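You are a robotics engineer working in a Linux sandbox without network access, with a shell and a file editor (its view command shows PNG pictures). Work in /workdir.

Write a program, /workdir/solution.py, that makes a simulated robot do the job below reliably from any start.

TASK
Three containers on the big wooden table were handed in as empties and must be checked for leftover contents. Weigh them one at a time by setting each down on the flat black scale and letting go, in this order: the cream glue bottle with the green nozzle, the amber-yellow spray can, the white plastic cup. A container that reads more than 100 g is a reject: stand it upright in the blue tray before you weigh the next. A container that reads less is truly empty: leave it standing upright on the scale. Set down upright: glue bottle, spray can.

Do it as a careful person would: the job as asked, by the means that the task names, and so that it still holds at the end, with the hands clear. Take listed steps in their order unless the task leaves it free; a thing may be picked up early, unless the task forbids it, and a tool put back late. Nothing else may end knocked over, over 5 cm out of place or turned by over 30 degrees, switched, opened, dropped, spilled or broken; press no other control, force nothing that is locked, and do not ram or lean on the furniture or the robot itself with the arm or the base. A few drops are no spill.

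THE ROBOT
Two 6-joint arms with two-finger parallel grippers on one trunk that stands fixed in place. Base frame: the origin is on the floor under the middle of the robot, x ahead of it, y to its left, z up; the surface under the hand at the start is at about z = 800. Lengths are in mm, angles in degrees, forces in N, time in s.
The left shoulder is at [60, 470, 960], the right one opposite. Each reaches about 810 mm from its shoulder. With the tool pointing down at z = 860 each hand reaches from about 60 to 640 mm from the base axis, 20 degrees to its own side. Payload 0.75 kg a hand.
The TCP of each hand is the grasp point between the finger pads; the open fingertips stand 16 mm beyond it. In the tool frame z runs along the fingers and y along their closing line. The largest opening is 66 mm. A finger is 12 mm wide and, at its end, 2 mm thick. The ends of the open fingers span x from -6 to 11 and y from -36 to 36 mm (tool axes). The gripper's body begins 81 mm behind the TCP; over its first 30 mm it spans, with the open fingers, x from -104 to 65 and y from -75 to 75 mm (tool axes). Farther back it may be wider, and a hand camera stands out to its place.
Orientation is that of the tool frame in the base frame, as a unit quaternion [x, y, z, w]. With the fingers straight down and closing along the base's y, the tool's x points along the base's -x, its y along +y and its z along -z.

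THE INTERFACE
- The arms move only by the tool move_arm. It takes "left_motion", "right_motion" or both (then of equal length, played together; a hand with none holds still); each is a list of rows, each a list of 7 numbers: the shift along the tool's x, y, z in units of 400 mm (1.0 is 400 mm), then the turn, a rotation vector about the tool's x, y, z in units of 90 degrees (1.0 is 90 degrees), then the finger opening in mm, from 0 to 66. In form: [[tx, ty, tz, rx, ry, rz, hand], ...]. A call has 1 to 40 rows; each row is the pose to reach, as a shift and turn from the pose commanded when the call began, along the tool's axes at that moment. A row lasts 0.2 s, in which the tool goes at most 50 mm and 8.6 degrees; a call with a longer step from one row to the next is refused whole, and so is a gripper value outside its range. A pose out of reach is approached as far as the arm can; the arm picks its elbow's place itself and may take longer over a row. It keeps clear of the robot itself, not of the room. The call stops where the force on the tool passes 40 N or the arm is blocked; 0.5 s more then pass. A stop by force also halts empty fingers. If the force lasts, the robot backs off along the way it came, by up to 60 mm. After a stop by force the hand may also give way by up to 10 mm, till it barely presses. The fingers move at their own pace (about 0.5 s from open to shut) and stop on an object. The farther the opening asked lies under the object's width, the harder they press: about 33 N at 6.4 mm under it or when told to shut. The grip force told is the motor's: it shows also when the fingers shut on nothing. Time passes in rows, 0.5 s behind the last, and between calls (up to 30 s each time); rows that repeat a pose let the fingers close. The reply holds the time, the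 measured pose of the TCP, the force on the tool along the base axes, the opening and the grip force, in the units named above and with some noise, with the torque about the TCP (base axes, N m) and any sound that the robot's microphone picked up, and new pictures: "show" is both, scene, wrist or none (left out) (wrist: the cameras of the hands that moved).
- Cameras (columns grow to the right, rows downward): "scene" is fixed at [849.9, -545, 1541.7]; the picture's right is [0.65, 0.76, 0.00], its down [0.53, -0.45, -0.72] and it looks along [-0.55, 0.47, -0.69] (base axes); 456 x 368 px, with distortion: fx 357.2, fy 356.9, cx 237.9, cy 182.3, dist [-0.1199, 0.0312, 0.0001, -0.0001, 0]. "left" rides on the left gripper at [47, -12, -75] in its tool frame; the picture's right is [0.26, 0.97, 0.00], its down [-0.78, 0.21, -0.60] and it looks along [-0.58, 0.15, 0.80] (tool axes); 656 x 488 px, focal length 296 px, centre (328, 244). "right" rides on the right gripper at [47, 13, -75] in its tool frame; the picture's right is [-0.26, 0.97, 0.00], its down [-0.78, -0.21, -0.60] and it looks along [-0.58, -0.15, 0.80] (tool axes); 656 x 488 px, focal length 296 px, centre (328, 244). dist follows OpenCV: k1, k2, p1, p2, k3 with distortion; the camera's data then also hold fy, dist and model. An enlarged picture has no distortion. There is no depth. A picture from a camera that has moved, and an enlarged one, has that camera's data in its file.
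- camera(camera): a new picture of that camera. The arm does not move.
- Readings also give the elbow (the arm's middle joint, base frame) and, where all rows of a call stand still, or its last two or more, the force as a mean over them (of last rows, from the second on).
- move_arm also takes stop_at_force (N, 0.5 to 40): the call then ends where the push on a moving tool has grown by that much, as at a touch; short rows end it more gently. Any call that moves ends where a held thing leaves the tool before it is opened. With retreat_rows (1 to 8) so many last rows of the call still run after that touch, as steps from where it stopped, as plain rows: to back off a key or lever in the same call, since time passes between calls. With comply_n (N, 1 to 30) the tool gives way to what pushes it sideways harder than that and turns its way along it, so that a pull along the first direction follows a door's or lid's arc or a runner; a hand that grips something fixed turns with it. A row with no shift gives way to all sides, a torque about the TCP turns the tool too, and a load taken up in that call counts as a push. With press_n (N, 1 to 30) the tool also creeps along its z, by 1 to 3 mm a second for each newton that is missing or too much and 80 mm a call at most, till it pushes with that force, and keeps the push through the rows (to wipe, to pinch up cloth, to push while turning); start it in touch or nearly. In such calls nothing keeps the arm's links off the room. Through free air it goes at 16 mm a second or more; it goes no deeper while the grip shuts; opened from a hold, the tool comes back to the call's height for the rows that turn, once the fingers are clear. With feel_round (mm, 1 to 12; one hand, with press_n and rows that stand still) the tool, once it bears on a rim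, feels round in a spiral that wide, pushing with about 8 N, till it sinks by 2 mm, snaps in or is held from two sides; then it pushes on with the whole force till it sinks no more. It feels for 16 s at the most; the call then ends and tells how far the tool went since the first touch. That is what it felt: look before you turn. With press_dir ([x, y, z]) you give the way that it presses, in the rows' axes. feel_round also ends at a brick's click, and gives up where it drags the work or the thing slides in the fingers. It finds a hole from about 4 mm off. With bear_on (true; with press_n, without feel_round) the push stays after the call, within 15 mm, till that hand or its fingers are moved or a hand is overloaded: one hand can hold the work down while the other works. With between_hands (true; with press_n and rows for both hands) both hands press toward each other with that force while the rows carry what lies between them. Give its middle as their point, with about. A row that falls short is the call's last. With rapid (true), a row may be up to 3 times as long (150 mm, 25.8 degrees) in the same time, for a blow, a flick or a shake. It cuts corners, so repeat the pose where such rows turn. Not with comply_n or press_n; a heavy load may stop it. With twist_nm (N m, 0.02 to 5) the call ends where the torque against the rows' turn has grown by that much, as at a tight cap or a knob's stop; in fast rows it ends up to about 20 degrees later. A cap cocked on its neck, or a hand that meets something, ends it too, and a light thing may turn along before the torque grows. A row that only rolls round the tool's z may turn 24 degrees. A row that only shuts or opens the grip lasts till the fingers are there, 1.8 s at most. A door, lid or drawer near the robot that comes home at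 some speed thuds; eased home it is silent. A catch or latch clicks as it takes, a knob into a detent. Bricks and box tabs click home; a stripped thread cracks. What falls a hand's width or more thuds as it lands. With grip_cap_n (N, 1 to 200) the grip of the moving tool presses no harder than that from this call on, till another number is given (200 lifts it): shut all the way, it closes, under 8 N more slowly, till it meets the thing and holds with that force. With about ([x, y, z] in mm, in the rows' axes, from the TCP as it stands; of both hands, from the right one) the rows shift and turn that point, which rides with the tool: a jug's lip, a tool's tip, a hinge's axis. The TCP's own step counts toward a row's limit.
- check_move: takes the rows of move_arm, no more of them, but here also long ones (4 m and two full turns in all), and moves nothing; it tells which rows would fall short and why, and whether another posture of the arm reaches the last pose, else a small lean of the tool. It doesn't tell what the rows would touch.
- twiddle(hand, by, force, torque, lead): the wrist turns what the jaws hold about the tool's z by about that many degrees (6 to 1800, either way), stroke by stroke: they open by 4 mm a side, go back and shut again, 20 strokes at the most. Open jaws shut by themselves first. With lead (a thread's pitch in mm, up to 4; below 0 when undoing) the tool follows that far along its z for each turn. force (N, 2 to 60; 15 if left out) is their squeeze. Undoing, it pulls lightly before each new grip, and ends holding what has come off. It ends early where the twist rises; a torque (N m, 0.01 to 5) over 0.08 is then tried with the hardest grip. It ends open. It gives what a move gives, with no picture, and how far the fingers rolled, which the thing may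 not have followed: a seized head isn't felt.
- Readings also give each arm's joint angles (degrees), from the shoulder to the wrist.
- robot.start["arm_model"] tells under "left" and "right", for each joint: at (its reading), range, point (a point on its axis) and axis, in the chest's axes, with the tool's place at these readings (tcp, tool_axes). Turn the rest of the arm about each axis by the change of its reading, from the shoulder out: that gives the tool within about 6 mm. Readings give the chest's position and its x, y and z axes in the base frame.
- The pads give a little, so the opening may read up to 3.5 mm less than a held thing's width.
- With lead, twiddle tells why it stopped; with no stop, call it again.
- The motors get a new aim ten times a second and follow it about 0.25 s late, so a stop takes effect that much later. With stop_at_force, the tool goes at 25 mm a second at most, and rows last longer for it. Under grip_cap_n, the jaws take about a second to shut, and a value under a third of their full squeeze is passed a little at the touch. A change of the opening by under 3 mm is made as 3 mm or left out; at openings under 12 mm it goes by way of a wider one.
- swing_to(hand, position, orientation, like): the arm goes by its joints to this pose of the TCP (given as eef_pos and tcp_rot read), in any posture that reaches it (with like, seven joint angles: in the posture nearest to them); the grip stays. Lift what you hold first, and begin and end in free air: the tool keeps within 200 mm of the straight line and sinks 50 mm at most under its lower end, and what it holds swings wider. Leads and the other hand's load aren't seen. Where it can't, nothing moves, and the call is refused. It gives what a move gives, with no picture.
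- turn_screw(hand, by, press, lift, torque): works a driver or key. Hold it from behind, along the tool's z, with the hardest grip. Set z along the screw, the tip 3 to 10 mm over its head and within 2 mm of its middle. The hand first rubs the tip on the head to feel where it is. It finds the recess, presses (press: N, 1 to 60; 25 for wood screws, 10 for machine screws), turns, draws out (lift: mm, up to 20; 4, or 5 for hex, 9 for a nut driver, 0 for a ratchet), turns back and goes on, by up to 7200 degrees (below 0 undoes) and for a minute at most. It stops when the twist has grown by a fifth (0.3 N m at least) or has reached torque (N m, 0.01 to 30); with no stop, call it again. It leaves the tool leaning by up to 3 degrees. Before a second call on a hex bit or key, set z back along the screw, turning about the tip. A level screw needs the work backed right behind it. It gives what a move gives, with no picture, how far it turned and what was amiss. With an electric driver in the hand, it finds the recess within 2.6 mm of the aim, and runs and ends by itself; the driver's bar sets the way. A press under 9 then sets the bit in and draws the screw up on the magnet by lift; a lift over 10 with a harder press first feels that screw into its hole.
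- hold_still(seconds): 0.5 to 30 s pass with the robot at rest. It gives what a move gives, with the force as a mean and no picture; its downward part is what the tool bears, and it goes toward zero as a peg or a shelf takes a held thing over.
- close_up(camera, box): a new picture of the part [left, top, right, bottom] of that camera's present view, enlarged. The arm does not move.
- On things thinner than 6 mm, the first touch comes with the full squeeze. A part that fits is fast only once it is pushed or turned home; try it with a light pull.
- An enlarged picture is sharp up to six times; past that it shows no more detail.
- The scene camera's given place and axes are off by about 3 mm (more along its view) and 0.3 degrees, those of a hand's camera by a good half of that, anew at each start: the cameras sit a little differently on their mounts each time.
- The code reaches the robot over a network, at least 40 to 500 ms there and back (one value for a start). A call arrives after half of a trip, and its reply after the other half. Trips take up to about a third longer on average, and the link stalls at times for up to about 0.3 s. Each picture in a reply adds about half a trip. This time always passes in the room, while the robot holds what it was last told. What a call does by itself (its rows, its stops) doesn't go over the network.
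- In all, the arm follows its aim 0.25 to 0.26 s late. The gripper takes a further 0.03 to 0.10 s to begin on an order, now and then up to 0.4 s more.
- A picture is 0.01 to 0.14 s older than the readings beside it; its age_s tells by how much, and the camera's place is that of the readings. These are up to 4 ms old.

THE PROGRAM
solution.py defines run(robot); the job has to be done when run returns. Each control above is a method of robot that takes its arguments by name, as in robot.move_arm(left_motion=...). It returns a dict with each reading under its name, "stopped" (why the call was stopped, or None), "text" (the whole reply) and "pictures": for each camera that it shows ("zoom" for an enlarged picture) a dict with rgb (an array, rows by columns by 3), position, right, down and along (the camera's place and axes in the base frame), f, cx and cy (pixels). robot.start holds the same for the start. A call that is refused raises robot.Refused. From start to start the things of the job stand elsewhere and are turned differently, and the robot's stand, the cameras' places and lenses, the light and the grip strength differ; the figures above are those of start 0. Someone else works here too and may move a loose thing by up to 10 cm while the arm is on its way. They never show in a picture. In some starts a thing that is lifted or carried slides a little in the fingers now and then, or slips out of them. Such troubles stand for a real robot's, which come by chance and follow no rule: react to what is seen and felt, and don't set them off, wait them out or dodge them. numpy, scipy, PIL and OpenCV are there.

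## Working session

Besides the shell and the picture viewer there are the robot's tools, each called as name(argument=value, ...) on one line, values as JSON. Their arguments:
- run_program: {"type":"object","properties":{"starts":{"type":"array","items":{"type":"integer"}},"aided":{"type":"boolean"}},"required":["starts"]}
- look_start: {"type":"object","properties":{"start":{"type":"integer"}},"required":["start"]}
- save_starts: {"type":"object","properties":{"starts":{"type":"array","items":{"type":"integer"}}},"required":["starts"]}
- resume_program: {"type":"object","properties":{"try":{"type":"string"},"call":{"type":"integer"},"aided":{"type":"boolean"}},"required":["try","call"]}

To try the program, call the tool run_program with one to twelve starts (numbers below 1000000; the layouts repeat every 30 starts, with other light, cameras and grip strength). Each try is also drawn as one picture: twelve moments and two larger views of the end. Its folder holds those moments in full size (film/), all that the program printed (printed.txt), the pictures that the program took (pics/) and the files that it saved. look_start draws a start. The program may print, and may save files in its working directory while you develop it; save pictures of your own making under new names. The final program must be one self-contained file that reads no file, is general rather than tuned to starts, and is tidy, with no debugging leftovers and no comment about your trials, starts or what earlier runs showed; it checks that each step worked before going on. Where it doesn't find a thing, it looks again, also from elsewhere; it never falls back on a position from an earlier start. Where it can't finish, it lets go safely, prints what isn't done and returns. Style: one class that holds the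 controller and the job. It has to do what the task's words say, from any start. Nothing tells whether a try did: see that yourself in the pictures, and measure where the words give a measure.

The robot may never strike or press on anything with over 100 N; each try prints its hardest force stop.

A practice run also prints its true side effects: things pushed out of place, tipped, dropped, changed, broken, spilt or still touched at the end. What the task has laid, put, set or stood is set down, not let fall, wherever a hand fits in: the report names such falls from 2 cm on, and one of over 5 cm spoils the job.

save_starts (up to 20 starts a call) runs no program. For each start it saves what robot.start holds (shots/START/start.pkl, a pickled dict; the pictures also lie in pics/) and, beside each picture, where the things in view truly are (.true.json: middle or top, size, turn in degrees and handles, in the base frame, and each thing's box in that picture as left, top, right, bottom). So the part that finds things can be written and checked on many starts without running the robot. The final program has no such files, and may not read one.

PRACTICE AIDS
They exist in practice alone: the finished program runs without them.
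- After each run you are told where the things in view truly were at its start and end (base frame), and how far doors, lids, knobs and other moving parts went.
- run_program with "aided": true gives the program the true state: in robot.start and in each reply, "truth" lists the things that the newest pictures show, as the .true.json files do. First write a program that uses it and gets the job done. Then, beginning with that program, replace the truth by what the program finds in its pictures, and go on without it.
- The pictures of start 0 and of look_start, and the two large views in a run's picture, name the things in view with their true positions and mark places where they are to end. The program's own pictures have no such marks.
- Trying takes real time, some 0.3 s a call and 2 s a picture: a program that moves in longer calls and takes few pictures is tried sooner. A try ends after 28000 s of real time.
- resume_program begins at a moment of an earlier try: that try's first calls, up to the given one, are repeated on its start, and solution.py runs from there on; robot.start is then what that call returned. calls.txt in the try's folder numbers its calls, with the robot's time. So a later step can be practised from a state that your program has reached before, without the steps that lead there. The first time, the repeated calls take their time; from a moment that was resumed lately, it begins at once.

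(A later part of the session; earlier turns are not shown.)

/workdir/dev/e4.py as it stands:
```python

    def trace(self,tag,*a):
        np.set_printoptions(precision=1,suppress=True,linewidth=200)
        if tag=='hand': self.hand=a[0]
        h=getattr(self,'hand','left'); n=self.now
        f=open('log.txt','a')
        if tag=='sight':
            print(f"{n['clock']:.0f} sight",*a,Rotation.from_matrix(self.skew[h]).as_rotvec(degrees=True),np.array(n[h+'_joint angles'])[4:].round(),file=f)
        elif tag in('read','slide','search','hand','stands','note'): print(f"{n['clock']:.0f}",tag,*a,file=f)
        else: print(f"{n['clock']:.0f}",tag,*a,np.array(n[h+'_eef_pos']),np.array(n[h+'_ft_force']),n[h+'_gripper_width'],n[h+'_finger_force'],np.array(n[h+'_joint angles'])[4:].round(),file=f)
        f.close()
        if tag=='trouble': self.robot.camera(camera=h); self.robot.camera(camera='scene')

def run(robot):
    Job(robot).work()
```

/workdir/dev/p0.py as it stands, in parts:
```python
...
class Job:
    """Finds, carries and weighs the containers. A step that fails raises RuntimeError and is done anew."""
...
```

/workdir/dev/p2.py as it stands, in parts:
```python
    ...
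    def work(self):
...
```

run_program(starts=[5,7,11])

```text
start 5: the program crashed; ended at 98 s after 75 calls; force stops 0; side effects: none; picture: runs/010_start5/film.png
truly, at the start (base frame, mm): glue bottle middle [349.0, 363.0, 902.0], turned -145.0 degrees; parts scale pan top [468.0, 75.0, 818.0], turned -90.0 degrees; picking tray top [368.0, -277.0, 804.0], turned -100.0 degrees; lacquer spray can middle [503.0, 208.0, 888.0], turned -93.0 degrees; mixing cup middle [298.0, 10.0, 840.0], turned -90.0 degrees; parts scale tare button middle [364.0, 20.0, 819.0], slid to -0.0 (shut 0.0, open 2.0); picking tray middle [368.0, -277.0, 825.0], turned -100.0 degrees; lacquer spray can nozzle middle [503.0, 208.0, 985.0], slid to -0.0 (shut 0.0, open 5.0); parts scale middle [450.0, 75.0, 809.0], turned -90.0 degrees; poplar keystone middle [600.0, -150.0, 815.0], turned -85.0 degrees; rough poplar panel middle [620.0, -360.0, 809.0], turned -88.0 degrees
truly, at the end (base frame, mm): glue bottle middle [454.0, 54.0, 920.0], turned -169.0 degrees; parts scale pan top [468.0, 75.0, 818.0], turned -90.0 degrees; picking tray top [368.0, -277.0, 804.0], turned -100.0 degrees; lacquer spray can middle [503.0, 208.0, 888.0], turned -93.0 degrees; mixing cup middle [298.0, 10.0, 840.0], turned -90.0 degrees; lacquer spray can nozzle middle [503.0, 208.0, 985.0], slid to -0.0 (shut 0.0, open 5.0); parts scale middle [450.0, 75.0, 809.0], turned -90.0 degrees; parts scale tare button middle [364.0, 20.0, 819.0], slid to -0.0 (shut 0.0, open 2.0); poplar keystone middle [600.0, -150.0, 815.0], turned -85.0 degrees; picking tray middle [368.0, -277.0, 825.0], turned -100.0 degrees; walnut test board middle [730.0, -160.0, 811.0], turned -87.0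 degrees; sander battery pack middle [784.0, -177.0, 880.0], turned 10.0 degrees
truly, parts that move: parts scale tare button slides from 0 (shut) to 2 (open) mm: -0 at the start, -0 to -0 on the way, -0 at the end; lacquer spray can nozzle slides from 0 (shut) to 5 (open) mm: -0 at the start, -0 to -0 on the way, -0 at the end
bottle: 420 g
bottle: the right hand fell short by 46 mm
bottle: the right hand fell short by 62 mm
Traceback (most recent call last):
  File "solution.py", line 836, in bring
    self.carry(goal, rim + LIFT, GRASP[name]["slack"])
    ~~~~~~~~~~^^^^^^^^^^^^^^^^^^^^^^^^^^^^^^^^^^^^^^^^
  File "solution.py", line 710, in carry
    self.follow(hand, [self.carry_pose(way[0])], 12.0, 5.0)
    ~~~~~~~~~~~^^^^^^^^^^^^^^^^^^^^^^^^^^^^^^^^^^^^^^^^^^^^
  File "solution.py", line 449, in follow
    raise RuntimeError(stopped or f"the {hand} hand fell short by {miss:.0f} mm")
RuntimeError: the right hand fell short by 62 mm

During handling of the above exception, another exception occurred:

Traceback (most recent call last):
  File "solution.py", line 871, in run
    Job(robot).work()
    ~~~~~~~~~~~~~~~^^
  File "solution.py", line 854, in work
    self.bring(name, "tray")
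    ~~~~~~~~~~^^^^^^^^^^^^^^
  File "solution.py", line 844, in bring
    self.park(hand)
    ~~~~~~~~~^^^^^^
  File "solution.py", line 479, in park
    self.travel(hand, place, self.frame(self.heading(hand, place), 25))
    ~~~~~~~~~~~^^^^^^^^^^^^^^^^^^^^^^^^^^^^^^^^^^^^^^^^^^^^^^^^^^^^^^^^
  File "solution.py", line 474, in travel
    self.follow(hand, path + [(position, axes)], 45.0, 30.0)
    ~~~~~~~~~~~^^^^^^^^^^^^^^^^^^^^^^^^^^^^^^^^^^^^^^^^^^^^^
  File "solution.py", line 449, in follow
    raise RuntimeError(stopped or f"the {hand} hand fell short by {miss:.0f} mm")
RuntimeError: the right hand fell short by 444 mm

start 7: the program crashed; ended at 199 s after 134 calls; force stops 0; side effects: none; picture: runs/010_start7/film.png
truly, at the start (base frame, mm): glue bottle middle [447.0, 314.0, 902.0], turned -111.0 degrees; parts scale pan top [518.0, 75.0, 818.0], turned -90.0 degrees; picking tray top [424.0, -230.0, 804.0], turned -95.0 degrees; lacquer spray can middle [563.0, 293.0, 888.0], turned 73.0 degrees; mixing cup middle [348.0, 10.0, 840.0], turned -90.0 degrees; lacquer spray can nozzle middle [563.0, 293.0, 985.0], slid to -0.0 (shut 0.0, open 5.0); parts scale tare button middle [414.0, 20.0, 819.0], slid to -0.0 (shut 0.0, open 2.0); picking tray middle [424.0, -230.0, 825.0], turned -95.0 degrees; parts scale middle [500.0, 75.0, 809.0], turned -90.0 degrees
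truly, at the end (base frame, mm): glue bottle middle [459.0, -331.0, 906.0], turned -177.0 degrees; parts scale pan top [518.0, 75.0, 818.0], turned -90.0 degrees; picking tray top [424.0, -230.0, 804.0], turned -95.0 degrees; lacquer spray can middle [563.0, 293.0, 888.0], turned 73.0 degrees; mixing cup middle [348.0, 10.0, 840.0], turned -90.0 degrees; picking tray middle [424.0, -230.0, 825.0], turned -95.0 degrees; lacquer spray can nozzle middle [563.0, 293.0, 985.0], slid to -0.0 (shut 0.0, open 5.0); driver battery pack middle [625.0, -570.0, 868.0], turned -90.0 degrees; rough poplar panel middle [670.0, -360.0, 809.0], turned -88.0 degrees; poplar keystone middle [650.0, -150.0, 815.0], turned -85.0 degrees; cordless driver middle [625.0, -630.0, 824.0], turned -90.0 degrees; parts scale tare button middle [414.0, 20.0, 819.0], slid to -0.0 (shut 0.0, open 2.0)
truly, parts that move: lacquer spray can nozzle slides from 0 (shut) to 5 (open) mm: -0 at the start, -0 to -0 on the way, -0 at the end; parts scale tare button slides from 0 (shut) to 2 (open) mm: -0 at the start, -0 to -0 on the way, -0 at the end; doweled stile left dowel slides from 0 (shut) to 14 (open) mm: 0 at the start, 0 to 0 on the way, 0 at the end
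bottle: 420 g
bottle: the right hand fell short by 48 mm
bottle: the right hand fell short by 48 mm
bottle: the right hand fell short by 46 mm
bottle: the right hand fell short by 165 mm
Traceback (most recent call last):
  File "solution.py", line 838, in bring
    self.park(hand)
    ~~~~~~~~~^^^^^^
  File "solution.py", line 479, in park
    self.travel(hand, place, self.frame(self.heading(hand, place), 25))
    ~~~~~~~~~~~^^^^^^^^^^^^^^^^^^^^^^^^^^^^^^^^^^^^^^^^^^^^^^^^^^^^^^^^
  File "solution.py", line 474, in travel
    self.follow(hand, path + [(position, axes)], 45.0, 30.0)
    ~~~~~~~~~~~^^^^^^^^^^^^^^^^^^^^^^^^^^^^^^^^^^^^^^^^^^^^^
  File "solution.py", line 449, in follow
    raise RuntimeError(stopped or f"the {hand} hand fell short by {miss:.0f} mm")
RuntimeError: the right hand fell short by 165 mm

During handling of the above exception, another exception occurred:

Traceback (most recent call last):
  File "solution.py", line 871, in run
    Job(robot).work()
    ~~~~~~~~~~~~~~~^^
  File "solution.py", line 854, in work
    self.bring(name, "tray")
    ~~~~~~~~~~^^^^^^^^^^^^^^
  File "solution.py", line 844, in bring
    self.park(hand)
    ~~~~~~~~~^^^^^^
  File "solution.py", line 479, in park
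    self.travel(hand, place, self.frame(self.heading(hand, place), 25))
    ~~~~~~~~~~~^^^^^^^^^^^^^^^^^^^^^^^^^^^^^^^^^^^^^^^^^^^^^^^^^^^^^^^^
  File "solution.py", line 474, in travel
    self.follow(hand, path + [(position, axes)], 45.0, 30.0)
    ~~~~~~~~~~~^^^^^^^^^^^^^^^^^^^^^^^^^^^^^^^^^^^^^^^^^^^^^
  File "solution.py", line 449, in follow
    raise RuntimeError(stopped or f"the {hand} hand fell short by {miss:.0f} mm")
RuntimeError: the right hand fell short by 163 mm

start 11: the program crashed; ended at 37 s after 23 calls; force stops 0; side effects: none; picture: runs/010_start11/film.png
truly, at the start (base frame, mm): glue bottle middle [317.0, 190.0, 902.0], turned -41.0 degrees; parts scale pan top [468.0, -25.0, 818.0], turned -90.0 degrees; picking tray top [356.0, -377.0, 804.0], turned -95.0 degrees; lacquer spray can middle [466.0, 147.0, 888.0], turned 76.0 degrees; mixing cup middle [298.0, -90.0, 840.0], turned -90.0 degrees; lacquer spray can nozzle middle [466.0, 147.0, 985.0], slid to -0.0 (shut 0.0, open 5.0); parts scale tare button middle [364.0, -80.0, 819.0], slid to -0.0 (shut 0.0, open 2.0); picking tray middle [356.0, -377.0, 825.0], turned -95.0 degrees; parts scale middle [450.0, -25.0, 809.0], turned -90.0 degrees; poplar keystone middle [600.0, -250.0, 815.0], turned -85.0 degrees; rough poplar panel middle [620.0, -460.0, 809.0], turned -88.0 degrees
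truly, at the end (base frame, mm): glue bottle middle [312.0, 184.0, 902.0], turned -42.0 degrees; parts scale pan top [468.0, -25.0, 818.0], turned -90.0 degrees; picking tray top [356.0, -377.0, 804.0], turned -95.0 degrees; lacquer spray can middle [466.0, 147.0, 888.0], turned 76.0 degrees; mixing cup middle [298.0, -90.0, 840.0], turned -90.0 degrees; lacquer spray can nozzle middle [466.0, 147.0, 985.0], slid to -0.0 (shut 0.0, open 5.0); parts scale middle [450.0, -25.0, 809.0], turned -90.0 degrees; parts scale tare button middle [364.0, -80.0, 819.0], slid to -0.0 (shut 0.0, open 2.0); picking tray middle [356.0, -377.0, 825.0], turned -95.0 degrees
truly, parts that move: lacquer spray can nozzle slides from 0 (shut) to 5 (open) mm: -0 at the start, -0 to -0 on the way, -0 at the end; parts scale tare button slides from 0 (shut) to 2 (open) mm: -0 at the start, -0 to -0 on the way, -0 at the end
bottle: the left hand fell short by 47 mm
Traceback (most recent call last):
  File "solution.py", line 836, in bring
    self.carry(goal, rim + LIFT, GRASP[name]["slack"])
    ~~~~~~~~~~^^^^^^^^^^^^^^^^^^^^^^^^^^^^^^^^^^^^^^^^
  File "solution.py", line 710, in carry
    self.follow(hand, [self.carry_pose(way[0])], 12.0, 5.0)
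    ~~~~~~~~~~~^^^^^^^^^^^^^^^^^^^^^^^^^^^^^^^^^^^^^^^^^^^^
  File "solution.py", line 449, in follow
    raise RuntimeError(stopped or f"the {hand} hand fell short by {miss:.0f} mm")
RuntimeError: the left hand fell short by 47 mm

During handling of the above exception, another exception occurred:

Traceback (most recent call last):
  File "solution.py", line 871, in run
    Job(robot).work()
    ~~~~~~~~~~~~~~~^^
  File "solution.py", line 850, in work
    self.bring(name, "scale")
    ~~~~~~~~~~^^^^^^^^^^^^^^^
  File "solution.py", line 844, in bring
    self.park(hand)
    ~~~~~~~~~^^^^^^
  File "solution.py", line 479, in park
    self.travel(hand, place, self.frame(self.heading(hand, place), 25))
    ~~~~~~~~~~~^^^^^^^^^^^^^^^^^^^^^^^^^^^^^^^^^^^^^^^^^^^^^^^^^^^^^^^^
  File "solution.py", line 474, in travel
    self.follow(hand, path + [(position, axes)], 45.0, 30.0)
    ~~~~~~~~~~~^^^^^^^^^^^^^^^^^^^^^^^^^^^^^^^^^^^^^^^^^^^^^
  File "solution.py", line 449, in follow
    raise RuntimeError(stopped or f"the {hand} hand fell short by {miss:.0f} mm")
RuntimeError: the left hand fell short by 193 mm
```

```bash
cd /workdir && grep -v search runs/010_start11/log.txt | cut -c1-150; tail -12 runs/010_start11/calls.txt | tr '\n' ';'; echo; grep -v search runs/010_start5/log.txt | cut -c1-150 | tail -22; echo; sed -n '/^9[0-9] /,/^109 /p' runs/009_start9/log.txt | cut -c1-120
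```

```text
0 hand left
9 sight left bottle [-11.8   2.4 152.6] [324.9 180.  799.7] 0.98 [ 0. -0.  0.] [-2. 29.  2.]
12 sight left bottle [-0.6 -3.4 74.4] [318.  183.3 799.1] 0.96 [1.1 1.4 0. ] [ 2. 11. -2.]
14 sight left bottle [ 2.7 -3.2 44. ] [317.2 183.6 800.6] 0.89 [1.3 1.1 0.1] [-14.   3.  14.]
15 sight left bottle [ 4.8 -1.5 44.2] [315.9 182.3 799.8] 0.85 [1.5 1.3 4. ] [-33.   4.  34.]
18 in 55 [2.8 1.9 1.7] [314.6 180.9 969.1] [-1.5  3.8  5. ] 66.0 0.1 [ 16.  -6. -16.]
21 grip [315.6 180.4 969.6] [1.  4.7 6.2] 30.5 20.1 [ 22.  -7. -21.]
24 trouble the left hand fell short by 47 mm [311.1 181.2 970.9] [ -4.5  -6.7 -11.2] 28.3 20.2 [ 40.  -2. -39.]
12 19.8 s move_arm;13 21.1 s move_arm;14 21.4 s camera;15 24.1 s move_arm;16 24.4 s camera;17 24.8 s camera;18 27.7 s move_arm;19 30.5 s move_arm;20 32.5 s move_arm;21 33.9 s move_arm;22 35.7 s move_arm;23 36.7 s move_arm;
18 grip [360.8 365.8 970.3] [-1.9  1.1  2.5] 27.4 33.2 [ 33.  14. -35.]
21 slide bottle 0.53 [-5.5 -2.3 -0.1]
27 carried [ 1.6  1.8 38.7] [ 457.1   50.  1027. ] [-11.3  12.7  -7.5] 27.0 32.8 [-3. 26.  5.]
27 slide bottle 0.59 [-0.4 -3.9 -2.8]
34 down [ 1.9 -1.9  0.3] [457.4  46.3 988.6] [ 1.4 -2.3  6.6] 27.0 32.9 [ 1. 19.  3.]
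39 stands 0.87
42 read scene 420 0.94
42 read scene 420 0.94
42 hand right
46 sight right bottle [  4.9  -9.4 132.7] [460.7  57.7 822.6] 0.95 [ 0. -0. -0.] [-13.   1.  12.]
48 sight right bottle [-5.7 -1.5 79.7] [459.5  53.7 822.7] 0.94 [ 0.6  0.7 -0. ] [-13.  -0.  13.]
50 sight right bottle [-2.  -0.6 41.3] [458.8  53.  823.9] 0.89 [ 0.6  0.4 -0.1] [-12.  -0.  12.]
53 in 65 [-1.6 -0.3 -0.5] [458.5  53.  988.2] [ -9.4 -15.   -0.8] 65.9 0.0 [-4.  1.  5.]
56 grip [459.1  54.4 991. ] [-6.3 -5.9  3.5] 28.4 33.5 [ 11.   2. -10.]
59 trouble the right hand fell short by 46 mm [ 461.7   54.  1006.8] [  1.5   2.6 -14.1] 28.1 32.8 [ 4. 12. -4.]
75 hand right
79 sight right bottle [  5.7   1.2 139.2] [466.9  52.5 824. ] 0.97 [ 0.6  0.4 -0.1] [ 24.   1. -25.]
81 sight right bottle [-7.8  0.1 79.6] [465.4  51.2 825.2] 0.94 [ 0.4  0.3 -0. ] [ 34.   1. -34.]
82 sight right bottle [ 2.3 -0.2 42.6] [464.7  50.  825.2] 0.9 [0.5 0.5 0.2] [ 42.   1. -42.]
84 in 65 [-0.8 -0.3 -0.3] [464.4  50.1 990.3] [-10.8  -7.1   7. ] 65.9 0.0 [ 64.   2. -64.]
86 grip [465.2  51.  992.4] [-4.7 -4.2  5.4] 28.4 32.4 [ 67.   2. -67.]
88 trouble the right hand fell short by 62 mm [465.4  50.9 992.3] [-6.1 -5.3  4.5] 28.4 32.8 [ 66.   2. -66.]

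94 sight left can [  7.8  -7.7 164.4] [475.7 245.4 786.3] [ 4.7 -4.9  6. ] [-5. 32. 14.]
97 sight left can [-11.1  20.1 110.9] [488.2 269.9 791. ] [-4.  -7.1 -2.3] [-14.  26.  22.]
99 sight left can [ 10.8 -29.4  66.3] [460.7 241.7 788. ] [ 9.7 -2.2 13.3] [ 13.  23. -17.]
101 sight left can [ 5.1 -1.9 20.2] [448.2 248.5 805.4] [11.7 -3.2 16.4] [-46.  19.  63.]
102 sight left can [10.  -5.6 16. ] [439.1 247.5 803.2] [14.5 -2.3 20.3] [-46.  19.  63.]
104 sight left can [14.2 -6.   9.6] [429.4 246.8 804.6] [18.7 -1.3 26.7] [-48.  20.  65.]
109 trouble [ 377.4  294.5 1009.6] [ 9.3 -7.8 -0.2] 65.7 0.0 
```

```bash
cd /workdir && cat > dev/e6.py <<'E'

def run(robot):
    orig=robot.move_arm
    def spy(**k):
        r=orig(**k)
        h='left' if 'left_motion' in k else 'right'; rows=k[h+'_motion']
        extra=[l for l in r['text'].split('\n') if not l.startswith(('left_','right_','clock','chest'))]
        print(f"{r['clock']:.1f}",h,len(rows),round(np.linalg.norm(rows[-1][:3])*400),np.array(r[h+'_eef_pos']),np.array(r[h+'_joint angles']).round(),r['stopped'],extra,[x for x in r if not x.startswith(('left_','right_','clock','chest','text','pict','stopp'))],file=open('moves.txt','a'))
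        return r
    robot.move_arm=spy
    try: Job(robot).work()
    except Exception as e: print(e)
E
cat dev/p0.py dev/p1.py dev/p2.py dev/e4.py dev/e6.py > solution.py
```

```text
(no output)
```

run_program(starts=[11])

```text
start 11: the program ran to its end; ended at 44 s after 28 calls; force stops 0; side effects: none; picture: runs/011_start11/film.png
truly, at the start (base frame, mm): glue bottle middle [317.0, 190.0, 902.0], turned -41.0 degrees; parts scale pan top [468.0, -25.0, 818.0], turned -90.0 degrees; picking tray top [356.0, -377.0, 804.0], turned -95.0 degrees; lacquer spray can middle [466.0, 147.0, 888.0], turned 76.0 degrees; mixing cup middle [298.0, -90.0, 840.0], turned -90.0 degrees; lacquer spray can nozzle middle [466.0, 147.0, 985.0], slid to -0.0 (shut 0.0, open 5.0); parts scale tare button middle [364.0, -80.0, 819.0], slid to -0.0 (shut 0.0, open 2.0); picking tray middle [356.0, -377.0, 825.0], turned -95.0 degrees; parts scale middle [450.0, -25.0, 809.0], turned -90.0 degrees; poplar keystone middle [600.0, -250.0, 815.0], turned -85.0 degrees; rough poplar panel middle [620.0, -460.0, 809.0], turned -88.0 degrees
truly, at the end (base frame, mm): glue bottle middle [322.0, 181.0, 902.0], turned -43.0 degrees; parts scale pan top [468.0, -25.0, 818.0], turned -90.0 degrees; picking tray top [356.0, -377.0, 804.0], turned -95.0 degrees; lacquer spray can middle [466.0, 147.0, 888.0], turned 76.0 degrees; mixing cup middle [298.0, -90.0, 840.0], turned -90.0 degrees; lacquer spray can nozzle middle [466.0, 147.0, 985.0], slid to -0.0 (shut 0.0, open 5.0); picking tray middle [356.0, -377.0, 825.0], turned -95.0 degrees; parts scale middle [450.0, -25.0, 809.0], turned -90.0 degrees; parts scale tare button middle [364.0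, -80.0, 819.0], slid to -0.0 (shut 0.0, open 2.0)
truly, parts that move: lacquer spray can nozzle slides from 0 (shut) to 5 (open) mm: -0 at the start, -0 to -0 on the way, -0 at the end; parts scale tare button slides from 0 (shut) to 2 (open) mm: -0 at the start, -0 to -0 on the way, -0 at the end
bottle: the left hand fell short by 33 mm
the left hand fell short by 120 mm
```

```bash
cd /workdir && head -24 runs/011_start11/moves.txt | cut -c1-420
```

```text
5.1 right 9 139 [ 251.2 -307.6 1130. ] [ 40. -35.   0. 111.  -0.  79.   0.] None ["right joints allow a turn about the tool's z of: [170.0, -170.0]"] ["right joints allow a turn about the tool's z of"]
8.7 left 14 232 [ 234.6  275.8 1043.9] [ 48. -52.   0. 149.   1.  28.  -0.] None ["left joints allow a turn about the tool's z of: [170.0, -170.0]"] ["left joints allow a turn about the tool's z of"]
11.0 left 4 73 [ 280.1  230.8 1006.1] [ 47. -33.   0. 147.  -0.  10.   0.] None ["left joints allow a turn about the tool's z of: [180.0, -180.0]"] ["left joints allow a turn about the tool's z of"]
12.9 left 2 29 [295.1 211.4 994.7] [ 49. -26.   0. 146. -35.   5.  36.] None ["left joints allow a turn about the tool's z of: [230.0, -140.0]"] ["left joints allow a turn about the tool's z of"]
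14.4 left 1 5 [292.4 206.7 995.9] [ 51. -25.   0. 146. -49.   5.  51.] None ["left joints allow a turn about the tool's z of: [240.0, -130.0]"] ["left joints allow a turn about the tool's z of"]
17.0 left 6 46 [309.4 180.1 964.6] [  52.  -14.    0.  143. -141.    7.  144.] None ["left joints allow a turn about the tool's z of: [330.0, -30.0]"] ["left joints allow a turn about the tool's z of"]
18.0 left 1 5 [314.1 180.6 966.7] [  51.  -14.    0.  143. -150.    7.  151.] None ["left joints allow a turn about the tool's z of: [330.0, -30.0]"] ["left joints allow a turn about the tool's z of"]
19.8 left 3 0 [315.2 181.  966.1] [  50.  -14.    0.  143. -150.    7.  152.] None ["left joints allow a turn about the tool's z of: [330.0, -30.0]"] ["left joints allow a turn about the tool's z of"]
21.2 left 3 0 [315.2 180.9 966. ] [  50.  -14.    0.  143. -150.    7.  152.] None ["left joints allow a turn about the tool's z of: [330.0, -30.0]"] ["left joints allow a turn about the tool's z of"]
23.8 left 5 48 [315.2 181.1 972.2] [  49.  -15.    0.  141. -134.    2.  134.] None ["left hand out of reach, approached as far as the arm can: row 3 (row 3: the arm can't take that pose from this posture; short by 6.0 mm and 0.0 degrees)", "left joints allow a turn about the tool's z of: [330.0, -80.0]"] ['left hand out of reach, approached as far as the arm can', "left joints allow a turn about the tool's z of"]
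24.8 left 4 42 [314.8 180.8 977.1] [  49.  -16.    0.  141. -131.    1.  131.] None ["left hand out of reach, approached as far as the arm can: row 1 (row 1: the arm can't take that pose from this posture; short by 5.0 mm and 0.0 degrees)", "left joints allow a turn about the tool's z of: [340.0, -100.0]"] ['left hand out of reach, approached as far as the arm can', "left joints allow a turn about the tool's z of"]
25.9 left 4 37 [315.5 181.  979.8] [  49.  -16.    0.  141. -129.    1.  129.] None ["left hand out of reach, approached as far as the arm can: row 1 (row 1: the arm can't take that pose from this posture; short by 6.0 mm and 0.0 degrees)", "left joints allow a turn about the tool's z of: [350.0, -150.0]"] ['left hand out of reach, approached as far as the arm can', "left joints allow a turn about the tool's z of"]
26.9 left 3 34 [315.  180.9 981.5] [  49.  -16.    0.  141. -128.    1.  128.] None ["left hand out of reach, approached as far as the arm can: row 1 (row 1: the arm can't take that pose from this posture; short by 9.0 mm and 0.0 degrees)", "left joints allow a turn about the tool's z of: [350.0, -160.0]"] ['left hand out of reach, approached as far as the arm can', "left joints allow a turn about the tool's z of"]
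30.5 left 10 0 [316.3 179.5 977.4] [  49.  -15.    0.  142. -171.    5.  170.] None ["left joints allow a turn about the tool's z of: [350.0, -10.0]"] ["left joints allow a turn about the tool's z of"]
33.3 left 10 0 [317.7 178.4 967. ] [  49.  -13.    0.  143. -175.    9.  174.] None ["left joints allow a turn about the tool's z of: [350.0, 0.0]"] ["left joints allow a turn about the tool's z of"]
36.1 left 10 0 [318.1 178.1 966.9] [  49.  -13.    0.  144. -175.    9.  174.] None ["left joints allow a turn about the tool's z of: [350.0, 0.0]"] ["left joints allow a turn about the tool's z of"]
38.5 left 3 0 [317.9 177.8 967.2] [  49.  -13.    0.  144. -175.    9.  174.] None ["left joints allow a turn about the tool's z of: [350.0, -10.0]"] ["left joints allow a turn about the tool's z of"]
39.9 left 3 0 [317.9 177.8 967.2] [  49.  -13.    0.  144. -175.    9.  174.] None ["left joints allow a turn about the tool's z of: [350.0, -10.0]"] ["left joints allow a turn about the tool's z of"]
41.9 left 10 130 [294.3 207.2 984. ] [  49.  -24.    0.  148. -164.    2.  163.] None ["left hand out of reach, approached as far as the arm can: row 6 (row 6: the arm can't take that pose from this posture; short by 4.0 mm and 0.0 degrees)", "left joints allow a turn about the tool's z of: [350.0, -60.0]"] ['left hand out of reach, approached as far as the arm can', "left joints allow a turn about the tool's z of"]
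43.9 left 9 184 [ 294.5  207.  1088.2] [  47.  -32.    0.  132. -176.  -24.  176.] None ['left hand out of reach, approached as far as the arm can: row 4 (row 4: joint 4, 6 at its end (1 is at the shoulder); short by 25.0 mm and 7.0 degrees)', "left joints allow a turn about the tool's z of: [350.0, 0.0]"] ['left hand out of reach, approached as far as the arm can', "left joints allow a turn about the tool's z of"]
```

```bash
cd /workdir && python - <<'E'
import numpy as np
def arm(d,z,t):
    t=np.radians(t); h=d-200*np.sin(t); v=z+200*np.cos(t)-960; s=np.hypot(h,v)
    fe=np.arctan2(v,h)-np.arccos(np.clip((300**2+s*s-306**2)/(600*s),-1,1))
    return np.degrees(fe-(t-np.pi/2)),s
ds=[280,320,360,400,440,480,540,600,640,680]
print('d',ds)
for nm,z in (('can low',922),('can hi',1000),('bot low',968),('bot hi',1046),('cup',866)):
    for t in (15,25,30,35,40,45,50,55):
        if nm=='cup' and t not in(25,35,45): continue
        if nm!='cup' and t==15: continue
        print(f'{nm:8}{t}',' '.join('%3.0f/%3.0f'%arm(d,z,t) for d in ds))
E
```

```text
d [280, 320, 360, 400, 440, 480, 540, 600, 640, 680]
can low 25  34/242  32/276  32/311  33/346  35/383  38/421  44/477  52/535  60/574  79/612
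can low 30  27/225  26/258  25/293  26/329  28/366  31/403  36/460  44/518  51/557  62/596
can low 35  21/208  19/241  18/276  19/312  20/349  23/386  28/444  35/501  41/540  50/579
can low 40  14/190  11/223  11/259  11/295  13/332  15/370  20/427  27/485  32/524  40/563
can low 45   6/173   3/206   3/242   3/278   5/316   7/354  12/412  18/470  24/509  30/548
can low 50  -2/156  -5/190  -6/226  -5/263  -4/301  -1/339   3/397  10/456  15/495  21/535
can low 55 -11/139 -14/174 -15/211 -14/248 -12/287 -10/325  -5/384   1/443   6/482  13/522
can hi  25  52/295  50/323  49/353  49/385  50/419  52/453  57/506  66/561  77/598  85/635
can hi  30  46/279  43/306  42/336  42/368  43/401  45/436  49/489  57/544  65/581  80/618
can hi  35  40/262  37/289  36/319  35/351  36/384  37/418  41/472  48/526  54/563  67/601
can hi  40  35/245  31/272  29/301  28/333  28/367  30/401  33/455  39/509  45/547  54/584
can hi  45  28/228  24/255  22/284  21/316  21/349  22/384  25/438  31/493  36/531  43/568
can hi  50  22/211  17/237  14/267  13/299  13/333  14/368  17/422  22/478  27/515  33/553
can hi  55  15/193  10/220   6/250   5/282   5/317   6/352   9/407  14/463  18/501  24/539
bot low 25  45/272  43/302  42/334  43/368  44/403  46/438  52/493  60/549  69/587  83/625
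bot low 30  39/255  36/285  35/317  36/350  37/385  39/421  44/476  51/532  58/570  77/608
bot low 35  33/238  30/268  29/299  29/333  29/368  31/404  36/459  42/515  49/553  59/591
bot low 40  27/221  23/250  22/282  21/316  22/351  24/387  28/442  34/498  39/536  48/575
bot low 45  20/204  16/233  14/265  14/299  14/334  16/370  20/426  25/482  31/520  38/559
bot low 50  13/186   9/216   6/248   6/282   6/318   8/354  11/410  17/467  22/506  28/544
bot low 55   6/169   1/199  -2/231  -3/266  -2/302  -1/339   3/396   9/453  13/492  19/531
bot hi  25  61/331  59/356  58/384  58/413  59/445  61/477  66/528  76/581  91/616  89/653
bot hi  30  56/316  53/340  51/367  51/396  52/428  53/460  58/511  66/563  77/599  84/635
bot hi  35  50/300  47/323  45/350  44/379  45/410  46/443  50/493  56/546  64/582  79/618
bot hi  40  44/283  41/306  38/333  37/362  37/393  38/425  41/476  47/529  54/565  66/601
bot hi  45  39/266  34/289  32/315  30/344  30/375  31/408  33/459  39/512  44/548  52/585
bot hi  50  32/249  28/272  25/298  23/327  22/358  23/391  25/442  30/496  35/532  42/569
bot hi  55  26/232  21/254  17/281  15/310  14/341  15/374  17/426  22/480  26/517  32/554
cup     25  18/214  19/251  20/289  22/327  25/366  29/405  35/464  44/523  52/562  67/602
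cup     35   3/179   3/217   5/255   7/294  10/333  13/372  19/431  27/490  33/530  42/570
cup     45 -14/146 -14/185 -13/224 -10/263  -7/302  -4/342   3/401  10/461  16/501  23/541
```

```bash
cd /workdir && grep -n "" runs/009_start9/calls.txt | awk '$2>92 && $2<106' | tr '\n' ';'; ls runs/009_start9/pics/*.png | xargs -n1 basename | sed -n 22,36p | tr '\n' ' '; grep -B8 "^94 " runs/009_start9/log.txt | grep -v slide | cut -c1-110;  grep "sight left bottle" runs/009_start9/log.txt | cut -c1-110
```

```text
61:61 94.5 s move_arm;62:62 94.7 s camera;63:63 96.6 s move_arm;64:64 96.8 s camera;65:65 98.6 s move_arm;66:66 98.8 s camera;67:67 100.6 s move_arm;68:68 100.9 s camera;69:69 102.2 s move_arm;70:70 102.5 s camera;71:71 103.8 s move_arm;72:72 104.0 s camera;73:73 105.4 s move_arm;74:74 105.6 s camera;049_right.png 051_right.png 055_right.png 060_right.png 063_right.png 073_scene.png 075_left.png 078_left.png 080_left.png 082_left.png 085_left.png 087_left.png 089_left.png 092_left.png 093_scene.png 58 sight right bottle [ 0.9  1.  43.2] [466.3 -18.1 817.9] [-3.   1.8 -1.2] [-6. 27.  6.]
61 in [-2.6 -0.4  0.3] [464.7 -19.3 983.3] [ -9.5 -11.6   0.2] 66.1 0.0 
63 grip [465.9 -17.3 986.8] [-3.4 -4.7  3.8] 31.2 32.7 
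75 carried [ 401.3 -427.1 1066.4] [13.   3.5 -2.8] 27.4 33.4 
84 down [1.5 1.3 5. ] [ 402.8 -425.5  977.8] [-0.6  0.6  9.4] 27.4 33.0 
94 sight left can [  7.8  -7.7 164.4] [475.7 245.4 786.3] [ 4.7 -4.9  6. ] [-5. 32. 14.]
10 sight left bottle [ 17.2  20.7 164. ] [376.9 161.9 765.4] [-0. -0.  0.] [ 0. 36. -0.]
12 sight left bottle [-12.3   3.7  79.4] [384.6 158.1 780.9] [-1.  -4.7  1.6] [-0. 18.  0.]
14 sight left bottle [-3.5 -7.  37.9] [376.6 157.5 783.9] [ 1.8 -4.3  5.9] [ 4. 22. -2.]
15 sight left bottle [-3.6 -0.8 39.3] [378.1 157.1 783. ] [ 1.9 -4.   8.7] [ 2. 23.  0.]
```

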